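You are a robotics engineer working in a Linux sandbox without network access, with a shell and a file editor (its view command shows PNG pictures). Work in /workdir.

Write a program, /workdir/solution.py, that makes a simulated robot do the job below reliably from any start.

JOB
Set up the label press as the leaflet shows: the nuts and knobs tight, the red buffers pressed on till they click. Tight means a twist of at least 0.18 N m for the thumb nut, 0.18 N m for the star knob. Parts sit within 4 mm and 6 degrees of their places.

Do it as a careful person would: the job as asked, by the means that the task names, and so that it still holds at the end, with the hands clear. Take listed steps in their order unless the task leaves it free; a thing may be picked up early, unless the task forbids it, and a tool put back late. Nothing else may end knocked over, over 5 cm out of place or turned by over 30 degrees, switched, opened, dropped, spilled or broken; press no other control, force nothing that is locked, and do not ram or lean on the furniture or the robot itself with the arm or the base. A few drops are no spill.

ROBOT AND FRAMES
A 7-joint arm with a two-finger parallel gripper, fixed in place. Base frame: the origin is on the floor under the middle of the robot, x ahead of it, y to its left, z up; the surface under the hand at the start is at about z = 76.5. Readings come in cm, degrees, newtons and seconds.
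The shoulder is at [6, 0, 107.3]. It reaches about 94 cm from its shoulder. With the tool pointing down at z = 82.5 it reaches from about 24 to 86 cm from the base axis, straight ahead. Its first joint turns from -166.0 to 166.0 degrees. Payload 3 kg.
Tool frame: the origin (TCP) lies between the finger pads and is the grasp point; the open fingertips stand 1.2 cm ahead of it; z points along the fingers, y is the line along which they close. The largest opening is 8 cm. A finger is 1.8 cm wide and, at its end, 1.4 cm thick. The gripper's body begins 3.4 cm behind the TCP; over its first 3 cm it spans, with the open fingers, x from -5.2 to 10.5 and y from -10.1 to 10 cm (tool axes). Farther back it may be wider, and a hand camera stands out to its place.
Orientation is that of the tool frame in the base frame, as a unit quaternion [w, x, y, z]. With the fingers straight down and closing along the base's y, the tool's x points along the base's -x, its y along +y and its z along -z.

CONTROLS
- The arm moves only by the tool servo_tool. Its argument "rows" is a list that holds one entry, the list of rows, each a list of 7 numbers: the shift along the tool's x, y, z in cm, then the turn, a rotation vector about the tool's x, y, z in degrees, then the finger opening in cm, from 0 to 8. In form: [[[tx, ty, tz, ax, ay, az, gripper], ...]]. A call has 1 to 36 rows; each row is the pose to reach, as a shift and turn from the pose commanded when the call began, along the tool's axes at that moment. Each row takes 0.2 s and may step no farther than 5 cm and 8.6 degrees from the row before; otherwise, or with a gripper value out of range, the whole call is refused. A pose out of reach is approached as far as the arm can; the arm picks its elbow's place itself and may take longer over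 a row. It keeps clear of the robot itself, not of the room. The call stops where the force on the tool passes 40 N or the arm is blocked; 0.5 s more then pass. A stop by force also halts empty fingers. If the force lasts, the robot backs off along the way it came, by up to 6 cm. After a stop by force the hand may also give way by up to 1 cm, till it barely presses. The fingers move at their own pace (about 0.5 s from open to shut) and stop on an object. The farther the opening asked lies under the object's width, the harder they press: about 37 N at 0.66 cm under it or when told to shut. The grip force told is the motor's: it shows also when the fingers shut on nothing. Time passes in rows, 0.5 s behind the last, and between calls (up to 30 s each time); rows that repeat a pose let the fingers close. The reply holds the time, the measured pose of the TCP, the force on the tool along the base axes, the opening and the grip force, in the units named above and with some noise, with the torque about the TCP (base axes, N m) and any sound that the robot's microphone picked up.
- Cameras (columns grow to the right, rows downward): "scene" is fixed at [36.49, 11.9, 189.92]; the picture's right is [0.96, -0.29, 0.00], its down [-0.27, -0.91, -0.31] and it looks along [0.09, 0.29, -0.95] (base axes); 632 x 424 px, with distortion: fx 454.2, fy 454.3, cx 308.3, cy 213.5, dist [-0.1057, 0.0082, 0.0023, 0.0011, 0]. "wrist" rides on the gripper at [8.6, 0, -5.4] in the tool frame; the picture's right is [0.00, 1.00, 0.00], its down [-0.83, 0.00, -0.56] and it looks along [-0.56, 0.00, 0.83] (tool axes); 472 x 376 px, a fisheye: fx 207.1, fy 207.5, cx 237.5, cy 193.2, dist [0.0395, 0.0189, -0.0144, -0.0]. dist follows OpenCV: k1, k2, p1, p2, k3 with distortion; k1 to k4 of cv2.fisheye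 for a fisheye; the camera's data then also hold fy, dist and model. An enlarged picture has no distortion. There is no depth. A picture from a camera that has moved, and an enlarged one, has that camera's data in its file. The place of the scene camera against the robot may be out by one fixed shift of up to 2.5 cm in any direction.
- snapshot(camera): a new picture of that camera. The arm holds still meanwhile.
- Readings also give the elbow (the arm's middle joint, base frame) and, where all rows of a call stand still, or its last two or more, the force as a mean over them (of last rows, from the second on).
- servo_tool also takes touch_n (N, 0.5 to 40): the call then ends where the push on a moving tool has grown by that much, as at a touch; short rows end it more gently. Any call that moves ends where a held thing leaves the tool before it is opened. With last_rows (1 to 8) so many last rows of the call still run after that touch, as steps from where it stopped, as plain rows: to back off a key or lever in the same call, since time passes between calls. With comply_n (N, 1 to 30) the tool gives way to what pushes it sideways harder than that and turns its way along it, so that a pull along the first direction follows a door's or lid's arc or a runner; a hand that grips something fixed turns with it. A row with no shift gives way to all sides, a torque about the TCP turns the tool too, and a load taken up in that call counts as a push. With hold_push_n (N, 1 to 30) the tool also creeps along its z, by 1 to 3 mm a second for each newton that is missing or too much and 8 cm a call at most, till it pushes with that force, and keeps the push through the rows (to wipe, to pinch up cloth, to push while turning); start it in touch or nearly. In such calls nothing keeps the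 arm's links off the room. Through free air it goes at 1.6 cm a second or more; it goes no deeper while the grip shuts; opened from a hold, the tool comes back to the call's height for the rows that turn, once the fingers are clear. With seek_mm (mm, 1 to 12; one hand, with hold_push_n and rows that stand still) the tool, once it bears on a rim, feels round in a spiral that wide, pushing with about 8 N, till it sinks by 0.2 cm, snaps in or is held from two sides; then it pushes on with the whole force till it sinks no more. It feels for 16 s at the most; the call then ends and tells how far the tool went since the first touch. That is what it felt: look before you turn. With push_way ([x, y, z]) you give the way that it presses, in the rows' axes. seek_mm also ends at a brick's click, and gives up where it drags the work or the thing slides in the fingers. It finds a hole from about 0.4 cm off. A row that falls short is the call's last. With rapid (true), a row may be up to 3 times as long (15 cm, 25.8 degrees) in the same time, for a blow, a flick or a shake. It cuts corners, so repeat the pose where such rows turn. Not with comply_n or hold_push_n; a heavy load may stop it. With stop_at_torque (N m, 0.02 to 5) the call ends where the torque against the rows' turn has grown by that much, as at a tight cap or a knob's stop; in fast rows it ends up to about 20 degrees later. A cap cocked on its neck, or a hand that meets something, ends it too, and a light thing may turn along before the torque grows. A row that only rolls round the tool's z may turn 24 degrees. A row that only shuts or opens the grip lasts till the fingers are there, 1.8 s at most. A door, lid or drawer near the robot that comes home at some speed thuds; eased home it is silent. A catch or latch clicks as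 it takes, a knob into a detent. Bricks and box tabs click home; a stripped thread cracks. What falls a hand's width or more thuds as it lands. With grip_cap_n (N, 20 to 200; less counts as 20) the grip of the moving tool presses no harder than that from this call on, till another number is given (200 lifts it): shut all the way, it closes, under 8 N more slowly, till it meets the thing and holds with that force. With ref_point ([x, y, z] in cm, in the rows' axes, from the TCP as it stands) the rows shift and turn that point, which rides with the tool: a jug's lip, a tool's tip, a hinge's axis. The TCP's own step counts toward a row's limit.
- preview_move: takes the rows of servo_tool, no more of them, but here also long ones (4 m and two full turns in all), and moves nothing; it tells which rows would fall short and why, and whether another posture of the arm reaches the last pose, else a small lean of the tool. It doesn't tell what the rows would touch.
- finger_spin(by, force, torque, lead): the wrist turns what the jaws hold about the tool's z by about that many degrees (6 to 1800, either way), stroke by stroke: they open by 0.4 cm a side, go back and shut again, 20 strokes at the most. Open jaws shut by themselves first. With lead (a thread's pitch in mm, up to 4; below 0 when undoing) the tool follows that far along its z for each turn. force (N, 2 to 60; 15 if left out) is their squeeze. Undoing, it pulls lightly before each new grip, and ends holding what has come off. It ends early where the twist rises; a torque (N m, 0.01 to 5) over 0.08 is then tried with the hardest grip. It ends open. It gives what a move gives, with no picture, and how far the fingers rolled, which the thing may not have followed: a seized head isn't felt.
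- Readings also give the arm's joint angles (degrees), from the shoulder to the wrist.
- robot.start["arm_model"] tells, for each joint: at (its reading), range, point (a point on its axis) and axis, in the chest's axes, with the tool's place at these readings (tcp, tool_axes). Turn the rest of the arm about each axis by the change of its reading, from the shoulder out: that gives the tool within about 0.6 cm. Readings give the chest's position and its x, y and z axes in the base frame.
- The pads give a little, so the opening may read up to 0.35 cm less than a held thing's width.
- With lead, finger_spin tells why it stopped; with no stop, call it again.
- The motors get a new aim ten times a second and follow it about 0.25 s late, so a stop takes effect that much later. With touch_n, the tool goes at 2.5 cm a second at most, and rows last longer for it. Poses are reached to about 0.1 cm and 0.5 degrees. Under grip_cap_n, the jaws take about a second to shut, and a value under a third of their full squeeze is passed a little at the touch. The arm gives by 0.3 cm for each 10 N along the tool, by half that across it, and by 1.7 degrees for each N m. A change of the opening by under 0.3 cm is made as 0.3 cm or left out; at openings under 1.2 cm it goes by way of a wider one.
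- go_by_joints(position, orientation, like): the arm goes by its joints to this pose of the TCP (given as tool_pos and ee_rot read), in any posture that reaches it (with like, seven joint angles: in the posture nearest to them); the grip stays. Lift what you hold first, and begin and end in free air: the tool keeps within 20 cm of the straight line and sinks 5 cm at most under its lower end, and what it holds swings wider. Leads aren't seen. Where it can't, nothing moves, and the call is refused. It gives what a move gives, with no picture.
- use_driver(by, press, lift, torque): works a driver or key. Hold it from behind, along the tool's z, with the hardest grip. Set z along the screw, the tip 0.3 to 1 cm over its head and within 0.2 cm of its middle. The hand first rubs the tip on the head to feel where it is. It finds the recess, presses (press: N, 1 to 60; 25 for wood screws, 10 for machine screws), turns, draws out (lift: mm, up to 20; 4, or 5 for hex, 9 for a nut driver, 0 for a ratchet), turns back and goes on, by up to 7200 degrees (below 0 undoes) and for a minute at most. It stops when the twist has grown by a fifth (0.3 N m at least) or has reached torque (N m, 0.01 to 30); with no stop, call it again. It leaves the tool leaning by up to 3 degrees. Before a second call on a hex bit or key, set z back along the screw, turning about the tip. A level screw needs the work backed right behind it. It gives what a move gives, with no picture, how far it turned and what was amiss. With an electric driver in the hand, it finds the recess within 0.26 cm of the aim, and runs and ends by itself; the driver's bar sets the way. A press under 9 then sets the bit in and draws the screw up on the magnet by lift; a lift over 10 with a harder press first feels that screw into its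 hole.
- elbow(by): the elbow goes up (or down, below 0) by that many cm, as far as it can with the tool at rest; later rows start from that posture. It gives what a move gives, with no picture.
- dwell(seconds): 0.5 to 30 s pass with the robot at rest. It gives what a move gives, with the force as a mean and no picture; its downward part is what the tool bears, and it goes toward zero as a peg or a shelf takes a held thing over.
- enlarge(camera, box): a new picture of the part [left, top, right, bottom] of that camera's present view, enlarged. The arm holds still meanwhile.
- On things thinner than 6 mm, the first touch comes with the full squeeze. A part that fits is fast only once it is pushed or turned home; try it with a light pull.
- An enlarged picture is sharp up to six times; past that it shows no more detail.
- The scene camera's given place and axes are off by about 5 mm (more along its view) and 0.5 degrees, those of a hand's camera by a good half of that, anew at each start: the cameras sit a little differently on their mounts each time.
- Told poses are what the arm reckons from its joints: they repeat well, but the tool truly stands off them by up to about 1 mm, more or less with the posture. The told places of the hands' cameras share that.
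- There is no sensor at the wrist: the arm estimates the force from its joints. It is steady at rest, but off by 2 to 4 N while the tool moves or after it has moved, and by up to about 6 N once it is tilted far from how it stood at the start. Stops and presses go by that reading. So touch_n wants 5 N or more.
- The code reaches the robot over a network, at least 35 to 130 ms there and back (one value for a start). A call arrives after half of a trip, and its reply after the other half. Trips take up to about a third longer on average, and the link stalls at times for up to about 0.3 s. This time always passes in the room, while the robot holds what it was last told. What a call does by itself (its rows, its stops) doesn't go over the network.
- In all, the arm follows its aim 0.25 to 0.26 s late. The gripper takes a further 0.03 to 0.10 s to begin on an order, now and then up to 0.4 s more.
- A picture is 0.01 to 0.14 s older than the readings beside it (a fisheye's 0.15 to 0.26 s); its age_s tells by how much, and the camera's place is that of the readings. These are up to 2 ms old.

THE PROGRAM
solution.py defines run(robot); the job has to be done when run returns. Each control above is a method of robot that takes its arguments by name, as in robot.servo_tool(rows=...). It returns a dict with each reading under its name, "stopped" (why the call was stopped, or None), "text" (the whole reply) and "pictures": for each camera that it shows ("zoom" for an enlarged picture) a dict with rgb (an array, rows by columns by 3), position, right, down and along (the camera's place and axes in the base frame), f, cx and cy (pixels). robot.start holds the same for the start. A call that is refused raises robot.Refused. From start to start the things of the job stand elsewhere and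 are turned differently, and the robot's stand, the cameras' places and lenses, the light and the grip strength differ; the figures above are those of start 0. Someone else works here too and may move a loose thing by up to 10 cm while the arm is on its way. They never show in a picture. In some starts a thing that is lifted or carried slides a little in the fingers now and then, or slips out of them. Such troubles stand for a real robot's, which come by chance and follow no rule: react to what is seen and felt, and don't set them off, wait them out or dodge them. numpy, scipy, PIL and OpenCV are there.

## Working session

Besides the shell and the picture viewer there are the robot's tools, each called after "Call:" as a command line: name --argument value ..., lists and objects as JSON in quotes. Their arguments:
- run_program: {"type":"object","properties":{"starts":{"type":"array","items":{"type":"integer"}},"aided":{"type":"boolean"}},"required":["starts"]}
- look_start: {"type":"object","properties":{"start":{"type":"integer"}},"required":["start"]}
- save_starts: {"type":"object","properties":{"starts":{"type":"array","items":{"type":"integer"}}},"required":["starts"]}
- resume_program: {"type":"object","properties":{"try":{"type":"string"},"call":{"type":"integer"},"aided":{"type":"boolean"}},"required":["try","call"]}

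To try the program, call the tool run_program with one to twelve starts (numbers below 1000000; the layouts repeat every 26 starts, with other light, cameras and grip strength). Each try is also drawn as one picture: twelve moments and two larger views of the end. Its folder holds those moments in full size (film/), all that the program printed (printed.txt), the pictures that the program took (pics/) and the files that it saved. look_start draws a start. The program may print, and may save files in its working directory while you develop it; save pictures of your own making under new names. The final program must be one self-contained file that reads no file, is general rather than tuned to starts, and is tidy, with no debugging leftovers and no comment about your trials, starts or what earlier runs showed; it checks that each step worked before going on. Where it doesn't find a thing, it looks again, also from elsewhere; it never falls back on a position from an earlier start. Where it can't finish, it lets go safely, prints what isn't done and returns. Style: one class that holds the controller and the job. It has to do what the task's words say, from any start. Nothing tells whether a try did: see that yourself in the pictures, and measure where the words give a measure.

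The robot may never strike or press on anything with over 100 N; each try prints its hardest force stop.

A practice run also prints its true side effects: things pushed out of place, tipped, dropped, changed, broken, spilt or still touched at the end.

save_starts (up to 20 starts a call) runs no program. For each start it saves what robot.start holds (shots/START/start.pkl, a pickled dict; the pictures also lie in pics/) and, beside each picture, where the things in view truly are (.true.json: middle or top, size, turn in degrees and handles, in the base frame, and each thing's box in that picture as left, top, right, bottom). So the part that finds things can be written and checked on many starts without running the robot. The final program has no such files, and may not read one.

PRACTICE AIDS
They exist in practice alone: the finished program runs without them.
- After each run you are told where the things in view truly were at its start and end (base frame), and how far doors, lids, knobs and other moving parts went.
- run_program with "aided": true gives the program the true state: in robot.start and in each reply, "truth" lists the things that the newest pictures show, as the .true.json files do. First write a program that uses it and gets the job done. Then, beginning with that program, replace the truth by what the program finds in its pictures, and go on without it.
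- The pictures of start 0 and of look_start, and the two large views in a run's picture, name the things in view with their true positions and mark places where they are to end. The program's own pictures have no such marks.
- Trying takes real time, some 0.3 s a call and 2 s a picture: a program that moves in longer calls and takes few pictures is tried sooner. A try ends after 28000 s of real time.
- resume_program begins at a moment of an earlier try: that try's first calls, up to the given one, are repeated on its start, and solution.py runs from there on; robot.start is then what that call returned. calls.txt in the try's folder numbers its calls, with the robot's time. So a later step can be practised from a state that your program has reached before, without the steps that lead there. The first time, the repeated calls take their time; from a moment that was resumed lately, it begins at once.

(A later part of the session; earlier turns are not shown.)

```bash
cd /workdir && cat src/d_job.py
```

```text
# ---------------------------------------------------------------- the robot and its job

BOARD_HEIGHT = 76.5
TALLEST_PART = 5.5
# The hand's roll, tilt and distance for the pictures from which the camera's mount is found.
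BOARD_VIEWS = ((-90, 0, 27), (0, -10, 22), (0, 25, 30), (90, 25, 22), (180, 28, 28), (180, 0, 20))
TILTS = (0, 10, -10, 20, -20, 25, -25, 30, 35, 40, 45, 50, 55, 60, 70, 80)
# Styles of grasp: how much wider than the thing the fingers open, the hand's skew against it, how far short
# of the grip an outstretched hand stays, and a penalty.
STYLES = [(1.4, (0, 0, 0), 0, 0), (0.7, (0, 0, 0), 0, 4),
          *[(1.6 + skew / 20, (0, 0, skew * s), 0, 8 + skew / 5) for skew in (15, 30) for s in SIDES],
          *[(1.4 + skew / 12, (skew * s, 0, 0), 0, 8 + skew / 4) for skew in (12, 20, 33) for s in SIDES],
          *[(1.4, (0, 0, 0), short, 12 + 6 * short) for short in (0.5, 0.9)]]
SCREWED = ("nut", "knob")
PRESSED = ("buffer",)
TIPPY = ("peg", "squeegee")
TWIST = 0.3
PITCH_MM = 1.0
SPIN = 880
SPIN_HEIGHT = 1.6
WANDERED_ELBOW = 50
ATTEMPTS = 25
PATIENCE = 6
# The quality of a thing whose pose is known better than a look from above could tell.
SURE = 2.0


def closings(thing, hold):
    """The headings and slopes of the hand with which the fingers close squarely on a grip."""
    if hold.across is not None:
        ways = [thing.T[:3, :3] @ hold.across]
    elif abs(thing.T[2, 2]) > 0.9:
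        ways = [(thing.T @ upright(0, 0, 0, yaw))[:3, 0] for yaw in range(0, 180, 15)]
    else:
        ways = [unit(np.cross(thing.T[:3, 2], Z))]
    return [(heading(s * way) - 90, np.degrees(np.arcsin(s * way[2])))
            for way in ways for s in SIDES if abs(way[2]) < 0.65]


def like_poses(part, T):
    """The poses in which a part serves as well as in T."""
    return [T @ upright(0, 0, 0, yaw) for yaw in range(0, 360, part.period if part.period > 90 else 15)]


def settled(part, T, levels):
    """The pose made level, if the part lies nearly level at about one of these heights."""
    up = np.sign(T[2, 2]) * T[:3, 2]
    flat = about(apply(T, part.middle), turn_between(up, Z)) @ T
    gap = min((level - apply(flat, part.corners)[:, 2].min() for level in levels), key=abs)
    return raised(flat, gap) if np.hypot(*up[:2]) < max(0.1, 0.5 / part.size.max()) and abs(gap) < 0.25 else T


def strain(T):
    """How awkward a pose is for the arm."""
    wrist, roll = wrist_of(T)
    return (max(0, np.linalg.norm(wrist - SHOULDER) - 70) * 0.6 + max(0, abs(roll - 45) - 140) / 15
            + max(0, overbend(T, wrist) - 5) / 8 + hand_lean(T) / 10)


def release_room(relief, T, width):
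    """The hand's headroom in a pose when it lets go of something that wide."""
    return headroom(relief, hand_points(T, min(8.0, width + 1.0)))


def suits(part, T, width, relief):
    """Whether the hand can put a part home in this pose."""
    lean = 2.5 if part.name in SCREWED else 12 if part.name in PRESSED else 26
    return hand_lean(T) < lean and abs(T[2, 1]) < 0.15 and in_reach(T) and release_room(relief, T, width) > 0.03


def middle_of(thing):
    return apply(thing.T, thing.part.middle)


def corners_of(thing):
    return apply(thing.T, thing.part.corners)


class LabelPress:
    """Finds the parts of the label press and puts them together as the leaflet shows."""

    def __init__(self, robot):
        self.robot = robot
        self.troubles = (RuntimeError, ValueError, cv2.error, robot.Refused)
        self.offset = np.zeros(3)
        self.read(robot.start)
        self.home = dict(position=list(self.reply["tool_pos"]), orientation=list(self.reply["ee_rot"]),
                         like=list(self.reply["joint angles"]))
        self.opening = 8.0
        self.mount = np.eye(4)
        self.table = BOARD_HEIGHT - BOARD_THICKNESS
        self.table_colour = None
        self.board = None
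        self.things = []
        self.ground = None
        self.held = None
        self.shunned = []
        self.puzzles = []
        self.random = np.random.default_rng(0)
        self.done = 0

    # ------------------------------------------------------------ moving

    def read(self, reply):
        """Takes in a reply. The offset brings told tool poses into the frame of the camera's told places."""
        self.reply = reply
        self.tool = np.eye(4)
        self.tool[:3, :3] = Rotation.from_quat(np.roll(reply["ee_rot"], -1)).as_matrix()
        self.tool[:3, 3] = reply["tool_pos"] + self.offset
        return reply

    def rows(self, poses):
        steps = [inverse(self.tool) @ T for T in poses]
        return [[[*map(float, step[:3, 3]), *map(float, turn_of(step)), float(self.opening)] for step in steps]]

    def follow(self, poses, **options):
        """Goes through the poses; False if something stopped it."""
        for first in range(0, len(poses), 35):
            if self.read(self.robot.servo_tool(rows=self.rows(poses[first:first + 35]), **options))["stopped"]:
                if "as was asked" not in self.reply["stopped"]: print("   stopped:", self.reply["stopped"][:150], self.reply["time"])  # dev
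                return False
            if "out of reach" in self.reply["text"]:
                print("   short:", self.reply["text"].split("out of reach")[1][:170], self.reply["joint angles"])  # dev
                break
        return True

    def passable(self, poses):
        """Whether the arm can go through the poses from its present posture."""
        rows = np.array(self.rows(poses[::-(1 + len(poses) // 36)][::-1]))
        turns = rows[0, :, 3:6]
        for before, turn in zip(turns, turns[1:]):
            if np.linalg.norm(turn - before) > 180:
                turn -= 360 * unit(turn)
        text = self.robot.preview_move(rows=rows.tolist())["text"]
        if "fall short" in text: print("   preview", len(turns), text[17:230], self.reply["joint angles"])  # dev
        return "fall short" not in text

    def go(self, poses):
        """Goes through the poses in free air, and checks that the hand got there with all that it held."""
        arrived = self.follow(poses + poses[-1:])
        if self.held and not self.holding():
            raise RuntimeError(f"the {self.held.part.name} slipped out of the fingers")
        miss = inverse(poses[-1]) @ self.tool
        if not arrived or np.linalg.norm(miss[:3, 3]) > 0.8 or np.linalg.norm(turn_of(miss)) > 4:
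            print("   miss", miss[:3, 3].round(1), turn_of(miss).round(0), self.reply["joint angles"], self.reply["stopped"])  # dev
            self.shunned.append(poses[-1])
            raise RuntimeError("the arm did not get where it was sent")

    def move(self, goal, pace=4.3):
        self.go(between(self.tool, goal, pace))

    def set_fingers(self, opening):
        self.opening = opening
        self.follow([self.tool] * 3)

    def relief(self, margin=0.0, without=(), extra=()):
        relief = relief_of([t for t in self.things if not any(t is w for w in without)] + list(extra), self.table)
        return cv2.dilate(relief, disk(margin / CELL)) if margin else relief

    def moving_points(self, T):
        points = [hand_points(T, self.held.hold.width if self.held else self.opening)]
        if self.held:
            points.append(apply(T @ self.held.inside, self.held.part.points))
        return np.vstack(points)

    def routes(self, goal, relief):
        """Ways that lead straight up, across above everything, and straight down to the goal; the best first."""
        def drawn_in(T):
            outward = (T[:3, 3] - SHOULDER) * (1, 1, 0)
            return pose(-unit(outward) * np.clip(np.linalg.norm(outward) - 58, 0, 20)) @ T

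        def levelled(T):
            return hand_pose(drawn_in(T)[:3, 3], hand_yaw(T))

        def legs(stops):
            return [T for a, b in zip(stops, stops[1:]) for T in between(a, b)]

        def at_least(T, z):
            return raised(T, max(0, z - T[2, 3]))

        options = []
        for detour in ([], [drawn_in(self.tool)], [drawn_in(goal)], [drawn_in(self.tool), drawn_in(goal)],
                       [levelled(self.tool), levelled(goal)]):
            stops = [self.tool, *detour, goal]
            z = max(T[2, 3] - headroom(relief, self.moving_points(T)) for T in [self.tool] + legs(stops)) + 1.5
            stops = [at_least(T, z) for T in stops]
            poses = legs([self.tool, stops[0]]) + stops[:1] + legs(stops) + stops[-1:] + legs([stops[-1], goal])
            options.append((10 * sum(not in_reach(T, 0.3) for T in poses) + z + 0.3 * len(poses), poses))
        return [poses for _, poses in sorted(options, key=lambda option: option[0])]

    def straighten(self):
        """Takes the arm back to its first posture."""
        height = self.home["position"][2]
        self.follow(between(self.tool, raised(self.tool, height - self.tool[2, 3])))
        if self.tool[2, 3] > height - 4:
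            with contextlib.suppress(self.robot.Refused):
                self.read(self.robot.go_by_joints(**self.home))
                print("   straightened", self.reply["joint angles"], self.reply["stopped"])  # dev

    def travel(self, goal):
        """Goes to a pose, high enough on the way to clear any loose part, as one may have been moved."""
        relief = np.maximum(self.relief(1.0), self.table + TALLEST_PART - 0.5)
        for again in (False, True):
            if again:
                self.straighten()
            for poses in self.routes(goal, relief):
                if self.passable(poses):
                    self.go(poses)
                    return
        self.shunned.append(goal)
        raise RuntimeError("the arm finds no way to where it has to go")

    def dislike(self, T):
        """How awkward a pose is, the more so where the hand has failed before."""
        return strain(T) + sum(3.0 for bad in self.shunned if np.linalg.norm((bad - T)[:2, 3]) < 1.5
                               and np.linalg.norm(turn_of(inverse(bad) @ T)) < 20)

    # ------------------------------------------------------------ looking

    def view_of(self, picture):
        view = make_view(picture)
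        tool = view.T @ inverse(LENS)
        self.tool, self.offset = tool, self.offset + tool[:3, 3] - self.tool[:3, 3]
        view.T = view.T @ self.mount
        boxes = finger_boxes(self.reply["width"]) + BODY_BOXES[:2]
        view.hand = moved(self.tool, shape(*[brick(*spans) for spans in boxes])).solids
        return view

    def snapshot(self):
        return self.view_of(self.robot.snapshot(camera="wrist")["pictures"]["wrist"])

    def enlarge(self, middle, half):
        middle = np.clip(middle, half, PICTURE_SIZE - half)
        frame_box = [int(v) for v in (*(middle - half), *(middle + half))]
        return self.view_of(self.robot.enlarge(camera="wrist", box=frame_box)["pictures"]["zoom"])

    def close_up(self, points):
        """A picture that holds these points."""
        wide = make_view(self.robot.start["pictures"]["wrist"])
        wide.T = self.tool @ LENS @ self.mount
        pixels = project(wide, points).clip(0, PICTURE_SIZE)
        half = max(np.ptp(pixels, axis=0).max() / 2 + 12, 40)
        return self.snapshot() if half > 140 else self.enlarge((pixels.min(0) + pixels.max(0)) / 2, half)

    def look_at(self, point, distance, turn=0.0, side=Z):
        """Brings the camera to that side of a point, turned by about that much from how it stands."""
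        if abs(self.reply["joint angles"][2]) > WANDERED_ELBOW and not self.held:
            self.straighten()
        relief, options = self.relief(2.0), []
        for change, tilt, extra in itertools.product(range(-180, 180, 15), (-12, 0, 14, 28, 40), (0, 6, 12)):
            T = eye_pose(point, distance + extra, hand_yaw(self.tool) + turn + change, tilt)
            aside = np.linalg.norm(unit((T @ LENS)[:3, 3] - point) - unit(side))
            options.append((abs(change) / 90 + 4.8 * aside + extra / 3, T))
        for _, T in sorted(options, key=lambda option: option[0]):
            if in_reach(T) and self.dislike(T) < strain(T) + 1 and headroom(relief, self.moving_points(T)) > 2.5:
                self.travel(T)
                return True
        return False

    def calibrate(self):
        """Finds the board, and with it how the camera sits on the hand."""
        view = self.snapshot()
        places = [(x, y, BOARD_HEIGHT) for x, y in ((45, 35), (55, 0), (10, 55), (45, -35))]
        while True:
            self.table_colour = np.median(log_colours(view.rgb[PALM].reshape(-1, 3)), 0) + TABLE_ON_WHITE
            merit, T = find_board(top_view(view, (*self.tool[:2, 3], BOARD_HEIGHT), 70, 0.5, self.table_colour))
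            if merit > 0.5 and self.study_board(T):
                return
            if not places:
                raise RuntimeError("the board was not found")
            self.look_at(T[:3, 3] if merit > 0.2 and len(places) == 4 else np.array(places[-1]), 40)
            places.pop()
            view = self.snapshot()

    def study_board(self, T):
        """Looks at the board from all sides and fits its pose together with the camera's mount."""
        loose = (1, 1, 1, 0, 0, 3)
        self.mount = np.eye(4)
        self.look_at(T[:3, 3], 38)
        wide, close = [self.snapshot()], []
        _, T = find_board(top_view(wide[0], T[:3, 3], 40, 0.5, self.table_colour))
        T = fit(wide, BOARD_RIM, T, loose, (1.5, 1.0, 0.6, 0.3)).T
        self.things = [Record(part=BOARD, T=T, fixed=True)]
        facing = heading(T[:3, 3] - SHOULDER) + 180
        for roll, tilt, distance in BOARD_VIEWS:
            eye = eye_pose(T[:3, 3], distance, facing + roll, tilt, 20)
            if in_reach(eye) and self.follow(between(self.tool, eye) + [eye]):
                wide.append(self.snapshot())
                close.append(self.enlarge(PICTURE_SIZE / 2 - (0, 70), 110))
        rough = fit(wide, BOARD_RIM, T, loose, (1.8, 1.4, 1.0, 0.7, 0.5, 0.3), mount_spread=(0.5,) * 6)
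        for view in close:
            view.T = view.T @ rough.mount
        T = max((fit(wide, BOARD.shape, rough.T @ upright(0, 0, 0, yaw), loose, (0.2,)) for yaw in (0, 180)),
                key=lambda fitted: fitted.support).T
        fine = fit(wide + close, BOARD.shape, T, loose, (0.3, 0.2, 0.15, 0.1, 0.06), mount_spread=(0.5,) * 6)
        print("board", fine.T[:3, 3].round(2), "support %.2f" % fine.support)  # dev
        if fine.support < 0.6 or len(close) < 4:
            return False
        self.mount, self.table = rough.mount @ fine.mount, fine.T[2, 3] - BOARD_THICKNESS
        self.board = Record(part=BOARD, T=fine.T, fixed=True)
        self.things = [self.board]
        beside = np.array([self.on_table(x * s, y) for s in SIDES for x in range(21, 28) for y in range(-15, 16)])
        colours = []
        for view in wide:
            pixels = project(view, beside)
            seen = in_picture(view, pixels) & ~hidden(beside, view.T[:3, 3], view.hand, 0)
            colours.append(log_colours(sample(view.rgb, pixels[None])[0][seen]))
< truncated lines 310-735 >
...rce"])  # dev
        return self.gap_to(goal)

    def feel_in(self, goal, force=10):
        """Feels round for the hole, pressing straight down; tells how far above the goal the part then is."""
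        self.follow([self.tool] * 3, hold_push_n=force, seek_mm=3, push_way=self.downward())
        print("   seek: gap %.2f" % self.gap_to(goal), "off", (inverse(goal) @ self.held_pose())[:2, 3].round(2), "F", self.reply["force"], [l for l in self.reply["text"].split("\n") if "click" in l or "sound" in l or "heard" in l])  # dev
        return self.gap_to(goal)

    def start_thread(self, goal):
        """Turns the held nut or knob on its stud under a light push; tells whether it then resists a light pull."""
        if self.gap_to(goal) > 0.9:
            return False
        axis, turn = self.held_pose(), min(270, wrist_of(self.tool)[1] + 95)
        self.follow([axis @ upright(0, 0, 0, -angle) @ inverse(self.held.inside) for angle in np.arange(8, turn, 8)],
                    hold_push_n=6)
        before = self.tool
        print("   rolled: gap %.2f" % self.gap_to(goal), "off", (inverse(goal) @ self.held_pose())[:2, 3].round(2), "F", self.reply["force"])  # dev
        self.follow(between(before, raised(before, 0.45), 0.15))
        rise = self.tool[2, 3] - before[2, 3]
        print("   pulled: rise %.2f" % rise, "F", self.reply["force"])  # dev
        self.follow([raised(self.tool, -0.27)] * 2)
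        return rise < 0.27

    def press_home(self, goal):
        """Presses the held buffer on to its pin; tells whether it clicked."""
        for force in (20, 30):
            self.feel_in(goal, force)
            if "snap" in self.reply["text"] or "click" in self.reply["text"]:
                return True
        return self.gap_to(goal) < 0.1

    def seat(self, goal):
        """Brings the held part on to its studs or into its seat."""
        name = self.held.part.name
        for _ in range(3):
            entry = self.hover(goal)
            hand = raised(goal, 0.6 if name in SCREWED else 0.25) @ inverse(self.held.inside)
            if not suits(self.held.part, hand, self.held.hold.width, self.relief()):
                raise RuntimeError(f"the {name} has turned in the fingers")
            for height in (0.9, 0.65, 0.4):
                self.move(raised(goal, entry + height) @ inverse(self.held.inside), 0.3)
            print("   over: entry %.2f" % entry, "off", (inverse(goal) @ self.held_pose())[:2, 3].round(2))  # dev
            gap = self.lower(goal)
            if name in SCREWED:
                seated = self.start_thread(goal)
            elif name in PRESSED:
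                seated = self.press_home(goal)
            else:
                seated = gap < 0.3 or self.push(goal) < 0.3 or self.feel_in(goal) < 0.3 or self.lower(goal, 12) < 0.4
                error = (goal - self.held_pose())[:2, 3]
                if seated and np.linalg.norm(error) > 0.25:
                    self.follow(between(self.tool, pose((*error, 0.05)) @ self.tool, 0.1), touch_n=6)
                    print("   centred", error.round(2), (goal - self.held_pose())[:2, 3].round(2))  # dev
            if seated:
                return
        raise RuntimeError(f"the {name} did not go on")

    def open_fingers(self, least, most):
        """Opens the fingers at least that wide, and wider as far as there is room."""
        def roomy(opening):
            return headroom(relief, finger_points(self.tool, opening)) > -0.1

        relief = self.relief(0.5)
        self.set_fingers(min(8.0, max([least, *itertools.takewhile(roomy, np.linspace(least, most, 5))])))

    def let_go(self, T):
        """Opens the fingers and lifts them clear of the part, which is taken to be at T."""
        thing = Record(part=self.held.part, T=T, fixed=False, quality=0.6)
        width = max(self.held.hold.width, self.reply["width"])
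        self.open_fingers(width + 1.0, width + 2.2)
        self.held = None
        self.things.append(thing)
        clear = raised(self.tool, max(corners_of(thing)[:, 2].max() + 3.5 - self.tool[2, 3], 2))
        self.follow(between(self.tool, clear, 1.0) + [clear])
        self.open_fingers(self.opening, 8.0)
        return thing

    def set_down(self, spots):
        """Sets the held part down on one of the spots."""
        held, goal = self.held, None
        for measured in (False, True):
            spots = spots if goal is None else sorted(spots, key=lambda s: np.linalg.norm(s.point - goal[:3, 3]))[:1]
            landing = self.landing(held.part, held.inside, held.hold.width, spots, self.relief(0.3), held.tilt)
            if landing is None and goal is None:
                raise RuntimeError(f"there is no room for the {held.part.name}")
            goal = landing.goal if landing else goal
            self.travel(raised(goal, 1.2 if measured else 2.2) @ inverse(held.inside))
            if not measured:
                with contextlib.suppress(RuntimeError):
                    self.check_hold()
        self.lower(goal)
        self.let_go(self.held_pose())

    def drag(self, thing, plan):
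        """Slides a thing over the table under the shut fingertips."""
        self.set_fingers(0.0)
        self.travel(raised(plan.T, 1.0))
        self.shunned.append(plan.T)
        if self.follow(between(self.tool, raised(plan.T, -0.8), 0.2), touch_n=6):
            raise RuntimeError(f"the {thing.part.name} is not where it was")
        self.follow(between(self.tool, pose(plan.shift) @ self.tool, 0.4), hold_push_n=7, push_way=self.downward())
        print("   dragged", plan.shift.round(1), self.reply["force"])  # dev
        thing.T, thing.quality = pose(plan.shift) @ thing.T, 0.6
        self.move(raised(self.tool, 4), 1.0)
        self.set_fingers(8.0)

    def sits_at(self, thing, goal, height):
        """Whether a thing is seen to sit level at its goal, or no more than that height over it."""
        part, screens = thing.part, self.screens(goal[:3, 3], 12, thing)
        yaws = range(0, 72, 12) if part.name == "knob" else [0]
        starts = [thing.T @ upright(0, 0, z, yaw) for z in np.arange(0, height, 0.45) for yaw in yaws]
        self.set_fingers(8.0)
        for again in (False, True, True):
            if again:
                self.look_at(middle_of(thing), 18, 90)
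            view = self.close_up(np.vstack([apply(raised(goal, z), part.corners) for z in (0, height)]))
            seen = max((fit([view], part.shape, T, (0.15, 0.15, 0.1, 1, 1, 3), (0.3, 0.2, 0.1, 0.06), screens=screens)
                        for T in starts), key=lambda fitted: fitted.support)
            error = inverse(goal) @ seen.T
            print("   placed support %.2f" % seen.support, error[:3, 3].round(2), turn_of(error).round(1))  # dev
            if seen.support > 0.55 and np.hypot(*error[:2, 3]) < 0.38 and error[2, 3] < height and error[2, 2] > 0.997:
                thing.T = upright(*seen.T[:2, 3], goal[2, 3], heading(seen.T[:3, 0]))
                return True
        thing.T, thing.quality = (seen.T, SURE) if seen.support > 0.8 and not thing.fixed else (thing.T, 0.6)
        return False

    def recover(self):
        """Gets the hand free after a setback: a part that is still held is set down, a lost one is looked for."""
        if self.holding():
            try:
                self.set_down(self.free_spots(self.held.part, self.tool[:3, 3]))
            except RuntimeError:
                stuck = self.holding() and self.reply["stopped"]
                if not stuck:
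                    raise
                self.let_go(self.held_pose())
            return
        below = np.array([*self.tool[:2, 3], self.table])
        if self.opening < 0.1:
            self.set_fingers(min(8.0, self.reply["width"] + 2.0))
        lost, self.held = self.held, None
        self.move(raised(self.tool, max(self.table + 12 - self.tool[2, 3], 1)), 1.5)
        if self.ground is not None:
            self.scan(below, 32)
            self.search(lost.part if lost else PARTS[STEPS[self.done][0]], below + Z)

    # ------------------------------------------------------------ tightening

    def reach_round(self, thing, height):
        """Brings the open fingers round a nut or knob on its stud, with the wrist wound back."""
        T = hand_pose(thing.T[:3, 3] + height * Z, 0)
        T = about(T[:3, 3], (150 - wrist_of(T)[1]) * Z) @ T
        self.set_fingers(thing.part.size[0] + 1.6)
        if np.linalg.norm((self.tool - T)[:3, 3]) > 1:
            self.travel(raised(T, 3))
            self.move(raised(T, 1.5), 0.5)
        self.move(T, 0.5)

    def spin(self, thing):
        """Spins a nut or knob some way down its stud, and rolls the hand back from the end of its last joint."""
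        self.reach_round(thing, SPIN_HEIGHT + SPIN / 3600 * PITCH_MM)
        self.read(self.robot.finger_spin(by=SPIN, torque=TWIST, lead=PITCH_MM))
        print("   spin: at", (self.tool - thing.T)[:3, 3].round(2), self.reply["joint angles"], self.reply["text"].split("chest axes")[1].split("\n")[1:], self.reply["time"])  # dev
        self.set_fingers(self.opening)
        self.follow([self.tool @ upright(0, 0, 0, -turn) for turn in np.arange(0, self.reply["joint angles"][6], 8)])

    def stands_firm(self, thing):
        """Turns a nut or knob on with the hardest grip; True once it stays and forces the fingers over a corner.

        That takes a twist of the squeeze times the length of a flat, which is more than the job asks for.
        """
        self.reach_round(thing, SPIN_HEIGHT)
        self.set_fingers(0.0)
        step = inverse(self.tool) @ about(thing.T[:3, 3], -7 * Z) @ self.tool
        widths, twists = [], []
        while len(widths) < 32 and self.follow([self.tool @ step] * 2):
            widths.append(self.reply["width"])
            twists.append(self.reply["torque"][2])
            if widths[-1] > min(widths) + 0.09 or min(twists[-2:]) > max(twists[0], 0) + 0.5:
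                print("   firm", widths, twists, self.reply["force"], self.reply["grip_force"])  # dev
                return True
        print("   not firm", widths, twists, self.reply["force"])  # dev
        return False

    def tighten(self, thing):
        """Runs a started nut or knob down till it is tight, and looks whether it sits on its seat."""
        self.spin(thing)
        for _ in range(3):
            self.spin(thing)
            if self.stands_firm(thing):
                self.set_fingers(thing.part.size[0] + 1.6)
                self.move(raised(self.tool, 3.5), 1.0)
                if self.sits_at(thing, thing.T, 0.25):
                    return thing
        raise RuntimeError(f"the {thing.part.name} did not come tight")

    # ------------------------------------------------------------ the job

    def make_way(self, thing):
        """Moves a part that can't be fitted from where it lies, or else one that is in its way."""
        name, middle = thing.part.name, middle_of(thing)
        others = sorted((t for t in self.things if t is not thing and not t.fixed and t.part.grips),
                        key=lambda t: np.linalg.norm(corners_of(t) - middle, axis=1).min())
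        plan = self.plan_shift(thing)
        if plan is None and self.ease(thing) > 8:
            wanted = min(15, self.ease(thing) - 1)
            blocking = next((others[:n] for n in range(1, 5) if self.ease(thing, others[:n]) < wanted), [])
            thing, plan = next(((t, p) for t in blocking[::-1] if (p := self.plan_shift(t, middle))), (thing, None))
        if plan:
            print("  shifting", thing.part.name)  # dev
            self.pick(thing, plan.grasp)
            self.set_down(plan.spots)
        elif not (name in TIPPY and self.grasps(thing, others)) and (plan := self.plan_drag(thing)):
            self.drag(thing, plan)
        else:
            thing.quality = 0.6
            raise RuntimeError(f"the {name} can't be taken where it lies")

    def install(self, name, host, place):
        """One attempt at a step of the leaflet; gives the part in its place, or None if it only prepared the way."""
        if host != "board":
            self.remeasure(self.placed(host))
        goals = like_poses(PARTS[name], self.placed(host).T @ upright(*place))
        leeway = 0.85 if name in SCREWED else 0.3
        thing = self.find_stray(name)
        if thing is None:
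            for other in self.boxed_in(PARTS[name], goals[0]):
                if other.part.name != name or len(self.loose(name)) > 1:
                    other.quality = 0.7
                    return self.make_way(other)
            thing = self.locate(name, goals)
        elif thing.part.name != name:
            return self.make_way(thing)
        goal = min(goals, key=lambda T: np.linalg.norm(T - thing.T))
        if np.linalg.norm(goal - thing.T) < 1 and self.sits_at(thing, goal, leeway):
            thing.fixed = True
            return thing
        plan = self.plan(thing, goals)
        if plan is None:
            return self.make_way(thing)
        self.pick(thing, plan.grasp)
        self.seat(plan.goal)
        thing = self.let_go(upright(*self.held_pose()[:2, 3], plan.goal[2, 3], heading(self.held_pose()[:3, 0])))
        thing.fixed = self.sits_at(thing, plan.goal, leeway)
        if not thing.fixed:
            raise RuntimeError(f"the {name} does not sit in its place")
        return thing

    def persist(self, action, *arguments):
        """Tries an action till it gives a result, freeing the hand after each setback; None if it never does."""
        setbacks, upset = [], False
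        for _ in range(ATTEMPTS):
            try:
                if upset:
                    self.recover()
                upset = False
                if result := action(*arguments):
                    return result
            except self.troubles as trouble:
                print("Setback:", trouble)
                setbacks, upset = setbacks + [str(trouble)], True
                if setbacks.count(str(trouble)) >= PATIENCE:
                    break
        return None

    def work(self):
        if self.persist(self.get_bearings):
            while self.done < len(STEPS) and (thing := self.persist(self.install, *STEPS[self.done])):
                if thing.part.name in SCREWED and not self.persist(self.tighten, thing):
                    break
                self.done += 1
        with contextlib.suppress(*self.troubles):
            if self.held:
                self.recover()
        with contextlib.suppress(*self.troubles):
            if self.holding():
                self.follow(between(self.tool, raised(self.tool, self.table - self.tool[2, 3]), 0.5), touch_n=7)
                self.let_go(self.held_pose())
            self.move(raised(self.tool, max(self.table + 25 - self.tool[2, 3], 1)))
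        left = [name for name, _, _ in STEPS[self.done:]]
        print("Not done: " + ", ".join(left) if left else "The label press is set up.")


def run(robot):
    LabelPress(robot).work()
```

```bash
cd /workdir && sed -n 305,740p src/d_job.py
```

```text
        colours = []
        for view in wide:
            pixels = project(view, beside)
            seen = in_picture(view, pixels) & ~hidden(beside, view.T[:3, 3], view.hand, 0)
            colours.append(log_colours(sample(view.rgb, pixels[None])[0][seen]))
        self.table_colour = np.median(np.vstack(colours), 0)
        return True

    def on_table(self, x, y):
        return apply(self.board.T, (x, y, -BOARD_THICKNESS))

    def levels_at(self, place, margin):
        """The heights at which a thing may lie at a place."""
        beyond = (np.abs(apply(inverse(self.board.T), (*place, 0))[:2]) - BOARD.size[:2] / 2).max()
        return [self.table] * int(beyond > -margin) + [self.table + BOARD_THICKNESS] * int(beyond <= margin)

    def screens(self, point, radius, without=None):
        """The solids near a point that may hide something."""
        return [s for t in self.things if t is not without for s in solids_of(t)
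                if np.linalg.norm(np.clip(point, s.corners.min(0), s.corners.max(0)) - point) < radius]

    def scan(self, point, distance, turn=0.0, afresh=None):
        """Looks at the table round a point and brings the list of things up to date; one kind is sought afresh."""
        if not self.look_at(point, distance, turn):
            return
        view = self.enlarge(PICTURE_SIZE / 2 - (0, 70), 125)
        height = view.T[2, 3] - self.table
        top = top_view(view, (*point[:2], self.table), 0.85 * height, 0.05 + 0.002 * height, self.table_colour)
        taken = off_table(top)
        for thing in self.things:
            if thing.fixed:
                taken |= grown(top, shadow(top, thing.part.solids[thing is self.board:], thing.T), 0.2)
        screens = moved(self.board.T, shape(solids=BOARD.solids[:1])).solids
        kept, rivals, doubtful = [], [], []
        for thing in self.things:
            if thing.fixed or thing.quality == SURE or not in_view(top, thing):
                kept.append(thing)
            elif (checked := judge(top, thing, taken, screens, (0.2, 0.2, 0, 0, 0, 3))).quality > 0.72:
                (rivals if thing.part is afresh else kept).append(checked)
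            else:
                doubtful.append(thing)
        for thing in kept:
            if not thing.fixed:
                taken |= grown(top, shadow(top, thing.part.solids, thing.T), 0.25)
        self.things = kept + recognise(top, [STAND, *PARTS.values()], taken, self.levels_at, screens, rivals)
        for thing in self.things[len(kept):]:
            taken |= thing.cover
        for thing in doubtful:
            if (coloured(top, thing.part.colours) & ~taken)[shadow(top, thing.part.solids, thing.T)].mean() > 0.4:
                thing.quality = min(thing.quality, 0.5)
                self.things.append(thing)

    def survey(self, turn=0.0):
        """Looks over the whole table."""
        for x, y, distance in ((-36, 6, 40), (0, -4, 36), (30, -6, 32), (46, 4, 32), (34, 20, 34), (0, 16, 36)):
            self.scan(self.on_table(x, y), distance, turn)
            turn = 0.0

    def examine(self, part, point, hints=()):
        """Looks for a part round a point from three sides, as it may be propped on something; None if it isn't seen."""
        tops, facing = [], heading(point - SHOULDER)
        for side in (180, 70, -70):
            if self.look_at(point, 24 + part.size.max() / 2, side=apply(upright(0, 0, 0, facing + side), (0.45, 0, 1))):
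                view = self.enlarge(PICTURE_SIZE / 2 - (0, 60), 110)
                tops.append(top_view(view, point, 13 + part.size.max() / 2, 0.1, self.table_colour))
        known = [t for t in self.things if t.fixed or t.quality > 0.8]
        if len(tops) < 2:
            return None
        screens = [s for t in known if np.linalg.norm(middle_of(t) - point) < 25
                   for s in moved(t.T, t.part.shape).solids]
        seen = find_propped(part, tops, known, self.table, screens, hints, self.random)
        print("  examined", part.name, "support %.2f merit %.2f" % (seen.support, seen.merit), apply(seen.T, part.middle).round(1), "tilt %.0f" % np.degrees(np.arccos(np.clip(seen.T[2, 2], -1, 1))))  # dev
        if seen.merit < 0.42:
            return None
        thing = Record(part=part, T=settled(part, seen.T, self.levels_at(seen.T[:2, 3], 3.0)), fixed=False,
                       quality=SURE if seen.merit > 0.65 else 0.85)
        self.things = [t for t in self.things if t.fixed or t.quality > 0.8
                       or np.linalg.norm(middle_of(t) - middle_of(thing)) > part.size.max() / 2] + [thing]
        return thing

    def missing(self, part):
        """Whether fewer parts of a kind are known than the press needs."""
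        known = sum(t.part is part and (t.fixed or t.quality > 0.55) for t in self.things)
        return known < sum(name == part.name for name, _, _ in STEPS)

    def search(self, part, near=None):
        """Looks for a missing part: round where it went missing, all over the table, and on the press."""
        if near is not None and self.missing(part):
            self.examine(part, near)
        if self.missing(part):
            self.survey(90)
        for place in ((-9, 5, 0), (9, 5, 0), (0, -7, 0)):
            if self.missing(part):
                self.examine(part, apply(self.board.T, place))

    def find_leaflet(self):
        for turn, least in ((0, 0.8), (90, 0.8), (90, 0.65), (90, 0.55)):
            self.look_at(self.on_table(0, 20), 42, turn)
            top = top_view(self.snapshot(), self.on_table(0, 25), 55, 0.3, self.table_colour)
            found = find_leaflet(top, self.board.T)
            print("leaflet", (inverse(self.board.T) @ found.T)[:2, 3].round(1), "support %.2f" % found.support)  # dev
            if found.support > least:
                self.things.append(Record(part=LEAFLET, T=found.T, fixed=True))
                return
        raise RuntimeError("the leaflet was not found")

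    def get_bearings(self):
        """Finds the board, the leaflet and the loose parts; the table reaches at least as far as they do."""
        self.calibrate()
        self.move(raised(self.tool, 12))
        self.find_leaflet()
        self.survey()
        corners = np.vstack([corners_of(t) for t in self.things if t.fixed or t.quality > 0.7])
        self.ground = paint(MAP_SIZE, [(corners[:, :2] - MAP_CORNER) / CELL]) > 0
        print([(t.part.name, round(t.quality, 2)) for t in self.things if not t.fixed])  # dev
        return True

    def remeasure(self, thing):
        """Measures the pose of a placed part anew, from two sides."""
        views = []
        for turn in (0, 90):
            if self.look_at(middle_of(thing), 20, turn):
                views.append(self.close_up(corners_of(thing)))
        seen = fit(views, thing.part.shape, thing.T, (0.15, 0.15, 0.02, 0.2, 0.05, 1), (0.25, 0.15, 0.1, 0.06),
                   thing.T[:3, :3], self.screens(middle_of(thing), 15, thing))
        print("  remeasured support %.2f" % seen.support, seen.change.round(2))  # dev
        if seen.support > 0.4:
            thing.T = seen.T

    def locate(self, name, goals):
        """The handiest loose part of a kind, freshly seen from near by."""
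        def trouble(thing):
            plan = self.plan(thing, goals)
            return (plan.cost if plan else 20) + 60 * max(0, 0.7 - thing.quality)

        part, middle = PARTS[name], None
        for turn in (0, 90):
            if not self.loose(name):
                self.search(part, middle)
            if self.loose(name):
                middle = middle_of(min(self.loose(name), key=trouble))
                for distance in (18 + part.size.max(), 36):
                    self.scan(middle, distance, turn, part)
                    thing = min((t for t in self.loose(name) if t.quality > 0.55), default=None,
                                key=lambda t: np.linalg.norm(middle_of(t) - middle))
                    if thing and np.linalg.norm(middle_of(thing) - middle) < 12:
                        puzzling = any(np.linalg.norm(middle_of(thing) - place) < 1.5 for place in self.puzzles)
                        return thing if thing.quality > 0.72 and not puzzling else self.verified(thing) or thing
                self.things = [t for t in self.things if t.fixed or t.part is not part or t.quality > 0.55]
        raise RuntimeError(f"no loose {name} was found")

    def verified(self, thing):
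        """A doubtful thing as it is seen from three sides, or None."""
        if thing.quality == SURE:
            return thing
        thing.quality = min(thing.quality, 0.6)
        return self.examine(thing.part, middle_of(thing), [thing.T])

    def find_stray(self, name):
        """A loose part that lies on the board, or None; those of the named kind come last."""
        strays = [t for t in self.things if not t.fixed and t.part.grips and self.on_board(t)]
        for stray in sorted(strays, key=lambda t: t.part.name == name):
            thing = self.verified(stray)
            if thing is not stray:
                self.forget(stray)
            if thing:
                return thing
        return None

    def on_board(self, thing):
        return (np.abs(apply(inverse(self.board.T), corners_of(thing))[:, :2]) < BOARD.size[:2] / 2 - 0.3).all(1).any()

    def loose(self, name):
        return [t for t in self.things if t.part.name == name and not t.fixed]

    def placed(self, name):
        return next(t for t in self.things if t.part.name == name and t.fixed)

    def forget(self, thing):
        self.things = [t for t in self.things if t is not thing]

    # ------------------------------------------------------------ planning

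    def grasps(self, thing, without=(), extra=()):
        """The ways to take a thing, the best first. A skewed grasp turns the thing as the fingers shut."""
        relief, others = self.relief(0, without, extra), self.relief(0, [thing, *without], extra)
        roomy, out = np.maximum(relief, self.relief(0.6, [thing, *without], extra)), []
        sunk = min(0, headroom(others, apply(thing.T, thing.part.points))) - 0.3
        for (spare, turn, short, penalty), hold in itertools.product(STYLES, thing.part.grips):
            if any(turn) and hold.width > 3 or any(grasp.cost < penalty + hold.cost - 6 for grasp in out):
                continue
            point = apply(thing.T, hold.point)
            rolls = hold.across is None and abs(thing.T[2, 2]) < 0.9
            highest = min(hold.depth - 0.7, -0.35 if rolls else 1.0)
            tilts = [tilt for tilt in TILTS if tilt >= 40 or not short]
            for (yaw, slope), tilt in itertools.product(closings(thing, hold), tilts):
                axes, opening = upright(0, 0, 0, yaw), min(8.0, hold.width + spare + abs(slope) / 12)
                level, skew = hand_pose(point - short * axes[:3, 0], yaw, tilt), apply(axes, turn)
                T, after = about(point, skew) @ about(point, slope * axes[:3, 0]) @ level, about(point, skew) @ thing.T
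                jams = any(turn) and headroom(others, apply(after, thing.part.points)) < sunk
                if jams or not in_reach(raised(T, 0.5)):
                    continue
                points, tips = hand_points(T, opening), finger_points(level, opening)[:, 2].min()
                least, most = max(0.0, 0.16 - headroom(relief, points)), point[2] + highest - tips
                for lift in np.arange(least, min(most, least + 1.0), 0.3):
                    cost = penalty + hold.cost + self.dislike(T) + 0.8 * lift + 1.5 * (headroom(roomy, points) < -lift)
                    out.append(Record(T=raised(T, lift), inside=inverse(raised(T, lift)) @ after, hold=hold,
                                      opening=opening, skew=skew, cost=cost))
        return sorted(out, key=lambda grasp: grasp.cost)

    def ease(self, thing, without=(), extra=()):
        """The cost of the best way to take a thing."""
        return min((grasp.cost for grasp in self.grasps(thing, without, extra)), default=40)

    def plan(self, thing, goals):
        """The best grasp with which a thing can be brought straight to one of the goals, or None."""
        relief, roomy = self.relief(without=[thing]), self.relief(0.5, without=[thing])
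        best = None
        for grasp in self.grasps(thing):
            if grasp.cost > (best.cost if best else 9):
                break
            for goal in goals if hand_lean(goals[0] @ inverse(grasp.inside)) < 26 else []:
                T = goal @ inverse(grasp.inside)
                cost = grasp.cost + self.dislike(T) + abs(wrist_of(T)[1] - wrist_of(grasp.T)[1]) / 400
                if thing.part.name in SCREWED:
                    cost += abs(wrist_of(T)[1] - 170) / 60
                if not (best and cost > best.cost) and suits(thing.part, T, grasp.hold.width, relief):
                    cost += 1.5 * (release_room(roomy, T, grasp.hold.width) < 0)
                    if not (best and cost > best.cost):
                        best = Record(grasp=grasp, goal=goal, cost=cost)
        return best

    def free_spots(self, part, near, without=(), avoid=None):
        """A few places on the table with room for a part and for the hand, the handiest first."""
        def distances(free):
            return cv2.distanceTransform(free.astype(np.uint8), cv2.DIST_L2, 5)[map_cells(spots)] * CELL

        spots = np.array([self.on_table(x, y) for x in range(-50, 51) for y in range(-16, 21)])
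        relief, out = self.relief(without=without), []
        room = distances(self.ground & (relief <= self.table + 0.01))
        wanted, least = np.linalg.norm(part.size[:2]) / 2 + 4, part.size[:2].min() / 2 + 0.5
        reach = np.linalg.norm((spots - SHOULDER)[:, :2], axis=1)
        cost = (np.clip(wanted - room, 0, None) + np.clip(13 - distances(relief < self.table + 3.5), 0, None) / 3
                + np.clip(np.abs(reach - 57) - 13, 0, None) / 2 + np.linalg.norm(spots - near, axis=1) / 30)
        if avoid is not None:
            cost += np.clip(16 - np.linalg.norm(spots - avoid, axis=1), 0, None)
        for index in np.argsort(cost):
            if room[index] > least and len(out) < 6 and all(np.linalg.norm(spots[index] - s.point) > 6 for s in out):
                out.append(Record(point=spots[index], cost=cost[index]))
        return out

    def landing(self, part, inside, width, spots, relief, as_taken):
        """The best way to set a held part down on one of the spots, or None.

        It is stood upright, or at a slant from which it falls upright. Failing that, a part that is upside down
        is laid on its side, a flat one is stood on its end, or the part is put down with the hand tilted as it
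        was taken. A part that isn't upright is given room for the leaning hand that is to take it next.
        """
        def fits(T):
            return in_reach(T) and release_room(relief, T, width) > -0.05

        def lies_clear(T):
            on_table = self.ground[map_cells(apply(T, (part.corners + part.middle) / 2))].all()
            return on_table and headroom(relief, apply(T, part.points)) > -0.05

        level = heading((-inside[2, 2], inside[0, 2]))
        base = part.corners[part.corners[:, 2] < 0.01]
        tipping = heading((part.middle[2], np.ptp(base[:, :2], axis=0).min() / 2))
        slants = [(slant, slant / 4) for slant in range(0, int(np.clip(tipping - 7, 1, 41)), 5)]
        if abs(level) > 125:
            slants += [(90 + slant, 15 + slant / 4) for slant in range(0, 21 if part.name in SCREWED else 36, 5)]
        ways = [(level - np.sign(level) * slant, 0, penalty) for slant, penalty in slants if abs(inside[1, 2]) < 0.3]
        on_end = part.period > 0 and abs(inside[1, 2]) > 0.9
        ways += [(heading((-s * inside[2, 0], s * inside[0, 0])), 0, 20) for s in SIDES if on_end]
        best, ways = None, ways + [(as_taken, 0, 40), (as_taken, 0.6, 60)]
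        for (tilt, gap, penalty), spot, yaw in itertools.product(ways, spots, range(0, 360, 30)):
            if -35 < tilt < 95 and not (best and penalty + spot.cost > best.cost):
                goal = hand_pose((0, 0, 0), yaw, tilt) @ inside
                foot = (*apply(goal, part.middle)[:2], apply(goal, part.corners)[:, 2].min() - gap)
                goal[:3, 3] += spot.point - foot
                T = goal @ inverse(inside)
                cost = penalty + spot.cost + self.dislike(T) + abs(wrist_of(T)[1] - 70) / 300
                if not (best and cost > best.cost) and fits(T) and lies_clear(goal):
                    if abs(goal[2, 2]) < 0.4:
                        up, turn, lean = (3, 180, 70) if on_end else (1, 0, -22)
                        later = hand_pose(apply(goal, part.middle) + up * Z, heading(goal[:3, 2]) + turn, lean)
                        cost += 8 * (not fits(later))
                    if not (best and cost > best.cost):
                        best = Record(goal=goal, cost=cost)
        return best

    def plan_shift(self, thing, avoid=None):
        """The best grasp with which a thing can be set down on a free spot, or None."""
        spots = self.free_spots(thing.part, middle_of(thing), [thing], avoid)
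        relief, best, tried = self.relief(0.3, without=[thing]), None, set()
        for grasp in self.grasps(thing) if spots else []:
            way = (*grasp.inside[:3, 2].round(1), *apply(grasp.inside, thing.part.middle).round(1)[[0, 2]])
            if way not in tried and not (best and grasp.cost + spots[0].cost > best.cost):
                tried.add(way)
                landing = self.landing(thing.part, grasp.inside, grasp.hold.width, spots, relief, hand_tilt(grasp.T))
                if landing and not (best and grasp.cost + landing.cost > best.cost):
                    best = Record(grasp=grasp, spots=spots, cost=grasp.cost + landing.cost)
        return best

    def plan_drag(self, thing):
        """A way to slide a thing into the open with the shut fingertips on its top, or None."""
        relief, own = self.relief(without=[thing]), relief_of([thing], self.table)
        roomy, points = self.relief(0.4, without=[thing]), apply(thing.T, thing.part.points)
        tops = points[points[:, 2] > points[:, 2].max() - 0.3]
        nearest = tops[np.linalg.norm(tops - SHOULDER, axis=1).argmin()]
        places = [apply(thing.T, hold.point) for hold in thing.part.grips]
        places.append(nearest + 0.7 * unit((middle_of(thing) - nearest) * (1, 1, 0)))
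        hands = []
        for point, yaw, tilt in itertools.product(places, range(0, 360, 15), (0, 15, -15, 30, 42, 50)):
            T = hand_pose((*point[:2], own[map_cells(point)]), yaw, tilt)
            T = pose(T[:3, 3] - apply(T, (-0.9 * np.sign(tilt), 0, 1.2))) @ T
            if in_reach(T) and headroom(np.maximum(roomy, own), hand_points(T, 0.0)) > -0.2:
                hands.append((self.dislike(T) + np.linalg.norm((point - middle_of(thing))[:2]), T))
        best = None
        for length, way in itertools.product((3, 6, 10), range(0, 360, 30)):
            shifts = np.arange(1, length + 1)[:, None] * upright(0, 0, 0, way)[:3, 0]
            if self.ground[map_cells(middle_of(thing) + shifts[-1])] and all(
                    headroom(relief, points + shift) > -0.2 for shift in shifts):
                cost = self.ease(Record(part=thing.part, T=pose(shifts[-1]) @ thing.T), [thing]) + length / 3
                for effort, T in sorted(hands, key=lambda hand: hand[0]):
                    if cost + effort > (best.cost if best else 35):
                        break
                    if all(in_reach(pose(s) @ T) and headroom(roomy, hand_points(T, 0.0) + s) > 0.1 for s in shifts):
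                        best = Record(T=T, shift=shifts[-1], cost=cost + effort)
        return best

    def boxed_in(self, part, goal):
        """The loose things that would be hard to take with a part at its goal."""
        loose, placed = [t for t in self.things if not t.fixed and t.part.grips], [Record(part=part, T=goal)]
        near = [t for t in loose if t.quality > 0.7 and np.linalg.norm(middle_of(t) - goal[:3, 3]) < 24]
        return [t for t in near if self.ease(t, [o for o in loose if o is not t], placed)
                > max(8, self.ease(t, [o for o in loose if o is not t]) + 2)]

    # ------------------------------------------------------------ handling

    def holding(self):
        return self.held is not None and self.opening == 0 and self.reply["width"] > self.held.hold.width - 0.7

    def held_pose(self):
        return self.tool @ self.held.inside

    def confirm(self, thing):
        """Measures the pose of a thing from just above it, and checks that it lies the way up that was thought."""
        part, view, screens = thing.part, self.close_up(corners_of(thing)), self.screens(middle_of(thing), 10, thing)
        turns = [(0, 0, 0)] + (part.overturns if thing.quality < SURE else [])
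        seen, *others = [fit([view], part.shape, thing.T @ about(part.middle, turn), (0.2, 0.2, 0, 0, 0, 3),
                             (0.3, 0.2, 0.1, 0.06), screens=screens) for turn in turns]
        print("  confirm", part.name, "support %.2f" % seen.support, seen.change.round(2)[[0, 1, 5]], [round(o.evidence - seen.evidence) for o in others])  # dev
        for other in others:
            if other.support > 0.5 and other.evidence > seen.evidence + 5:
                thing.T, thing.quality = other.T, SURE
                raise RuntimeError(f"the {part.name} lies the other way up")
        if seen.support < 0.45:
            self.puzzles.append(middle_of(thing))
            self.forget(thing)
            raise RuntimeError(f"the {part.name} is not where it was")
        thing.T = seen.T

    def pick(self, thing, grasp):
        """Takes a thing up, after a last look from just above it."""
        part, inside = thing.part, inverse(grasp.T) @ thing.T
        self.opening = grasp.opening
        self.travel(raised(grasp.T, corners_of(thing)[:, 2].max() + 3.0 - grasp.T[2, 3]))
        print("  pick", part.name, "tilt %.0f" % hand_lean(grasp.T), "roll %.0f" % wrist_of(grasp.T)[1], "w", grasp.hold.width, "cost %.1f" % grasp.cost)  # dev
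        self.confirm(thing)
        thing.quality = 0.7
        goal = thing.T @ inverse(inside)
        above = raised(goal, self.tool[2, 3] - goal[2, 3] - 0.6)
        self.shunned.append(goal)
        if not self.follow([above] + between(above, goal, 0.5) + [goal] * 2, touch_n=10):
            if np.linalg.norm((self.tool - goal)[:3, 3]) > 0.3:
                raise RuntimeError(f"the fingers met something on their way to the {part.name}")
            self.move(raised(self.tool, 0.2))
        self.set_fingers(0.0)
        inside = inverse(self.tool) @ about(apply(thing.T, grasp.hold.point), grasp.skew) @ thing.T
        inside[1, 3] -= apply(inside, grasp.hold.point)[1]
        self.held = Record(part=part, hold=grasp.hold, inside=inside, tilt=hand_tilt(goal))
        print("   width", self.reply["width"], "grip", self.reply["grip_force"], "F", self.reply["force"], "at", apply(inside, grasp.hold.point).round(2))  # dev
        self.forget(thing)
        if not self.holding():
            raise RuntimeError(f"the fingers missed the {part.name}")
        self.shunned.pop()
        self.move(raised(self.tool, 2.0), 0.7)

    def check_hold(self):
        """Measures how the held part sits in the fingers, where it may have slid or turned."""
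        part, before, axes = self.held.part, self.held_pose(), self.tool[:3, :3]
        view = self.close_up(np.vstack([apply(raised(before, z), part.corners) for z in (-0.8, 0.2)]))
        pivot = pose(apply(before, self.held.hold.point)) @ turned_only(self.tool)
        reaches = (0.3, 0.2, 0.12, 0.08, 0.05)
        firm = fit([view], part.shape, before, (0.15, 0.1, 0.03, 1, 1, 2), reaches, axes)
        slips = [(0, 0, 0)] if firm.support > 0.8 else itertools.product((0, 0.5, -0.5), (0, 0.5, 1), (0, 10, -10))
        starts = [pivot @ pose((x, 0, z), (0, turn, 0)) @ inverse(pivot) @ before for x, z, turn in slips]
        slid = max((fit([view], part.shape, T, (0.4, 0.1, 0.4, 2, 6, 2), (0.4, *reaches), axes) for T in starts),
                   key=lambda fitted: fitted.support)
        seen = slid if slid.support > firm.support + max(0.07, 0.3 * (1 - firm.support)) else firm
        print("   in hand %.2f" % firm.support, firm.change.round(2), "| free %.2f" % slid.support, ((slid.T - before)[:3, 3] @ axes).round(2), (turn_of(slid.T @ inverse(before)) @ axes).round(1), "SLID" * (seen is slid))  # dev
        if seen.support < 0.45:
            raise RuntimeError(f"the {part.name} can't be made out in the fingers")
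        self.held.inside = inverse(self.tool) @ seen.T

    def hover(self, goal):
        """Brings the held part over its goal and measures the hold; tells how high it has to start."""
        entry = -headroom(self.relief(0.6), apply(goal, self.held.part.points))
        self.travel(raised(goal, entry + 1.3) @ inverse(self.held.inside))
        self.check_hold()
        return entry

    def downward(self):
        return [float(v) for v in -self.tool[2, :3]]

    def gap_to(self, goal):
        return float(self.held_pose()[2, 3] - goal[2, 3])

    def lower(self, goal, force=7):
        """Lowers the held part on to its goal till it touches; tells how far above the goal it stopped."""
        seat = goal @ inverse(self.held.inside)
        start = raised(seat, self.tool[2, 3] - seat[2, 3] - 0.1)
        self.follow(between(self.tool, start) + between(start, raised(seat, -0.7), 0.2), touch_n=force)
        print("   lowered: gap %.2f" % self.gap_to(goal), "off", (inverse(goal) @ self.held_pose())[:2, 3].round(2), turn_of(inverse(goal) @ self.held_pose()).round(1), "F", self.reply["force"], self.reply.get("sound", ""))  # dev
        return self.gap_to(goal)

    def push(self, goal):
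        """Presses the held part down lightly; tells how far above the goal it then is."""
        self.follow([self.tool] * 8, hold_push_n=8, push_way=self.downward())
        print("   push: gap %.2f" % self.gap_to(goal), "off", (inverse(goal) @ self.held_pose())[:2, 3].round(2), "F", self.reply["force"])  # dev
        return self.gap_to(goal)

    def feel_in(self, goal, force=10):
        """Feels round for the hole, pressing straight down; tells how far above the goal the part then is."""
        self.follow([self.tool] * 3, hold_push_n=force, seek_mm=3, push_way=self.downward())
```

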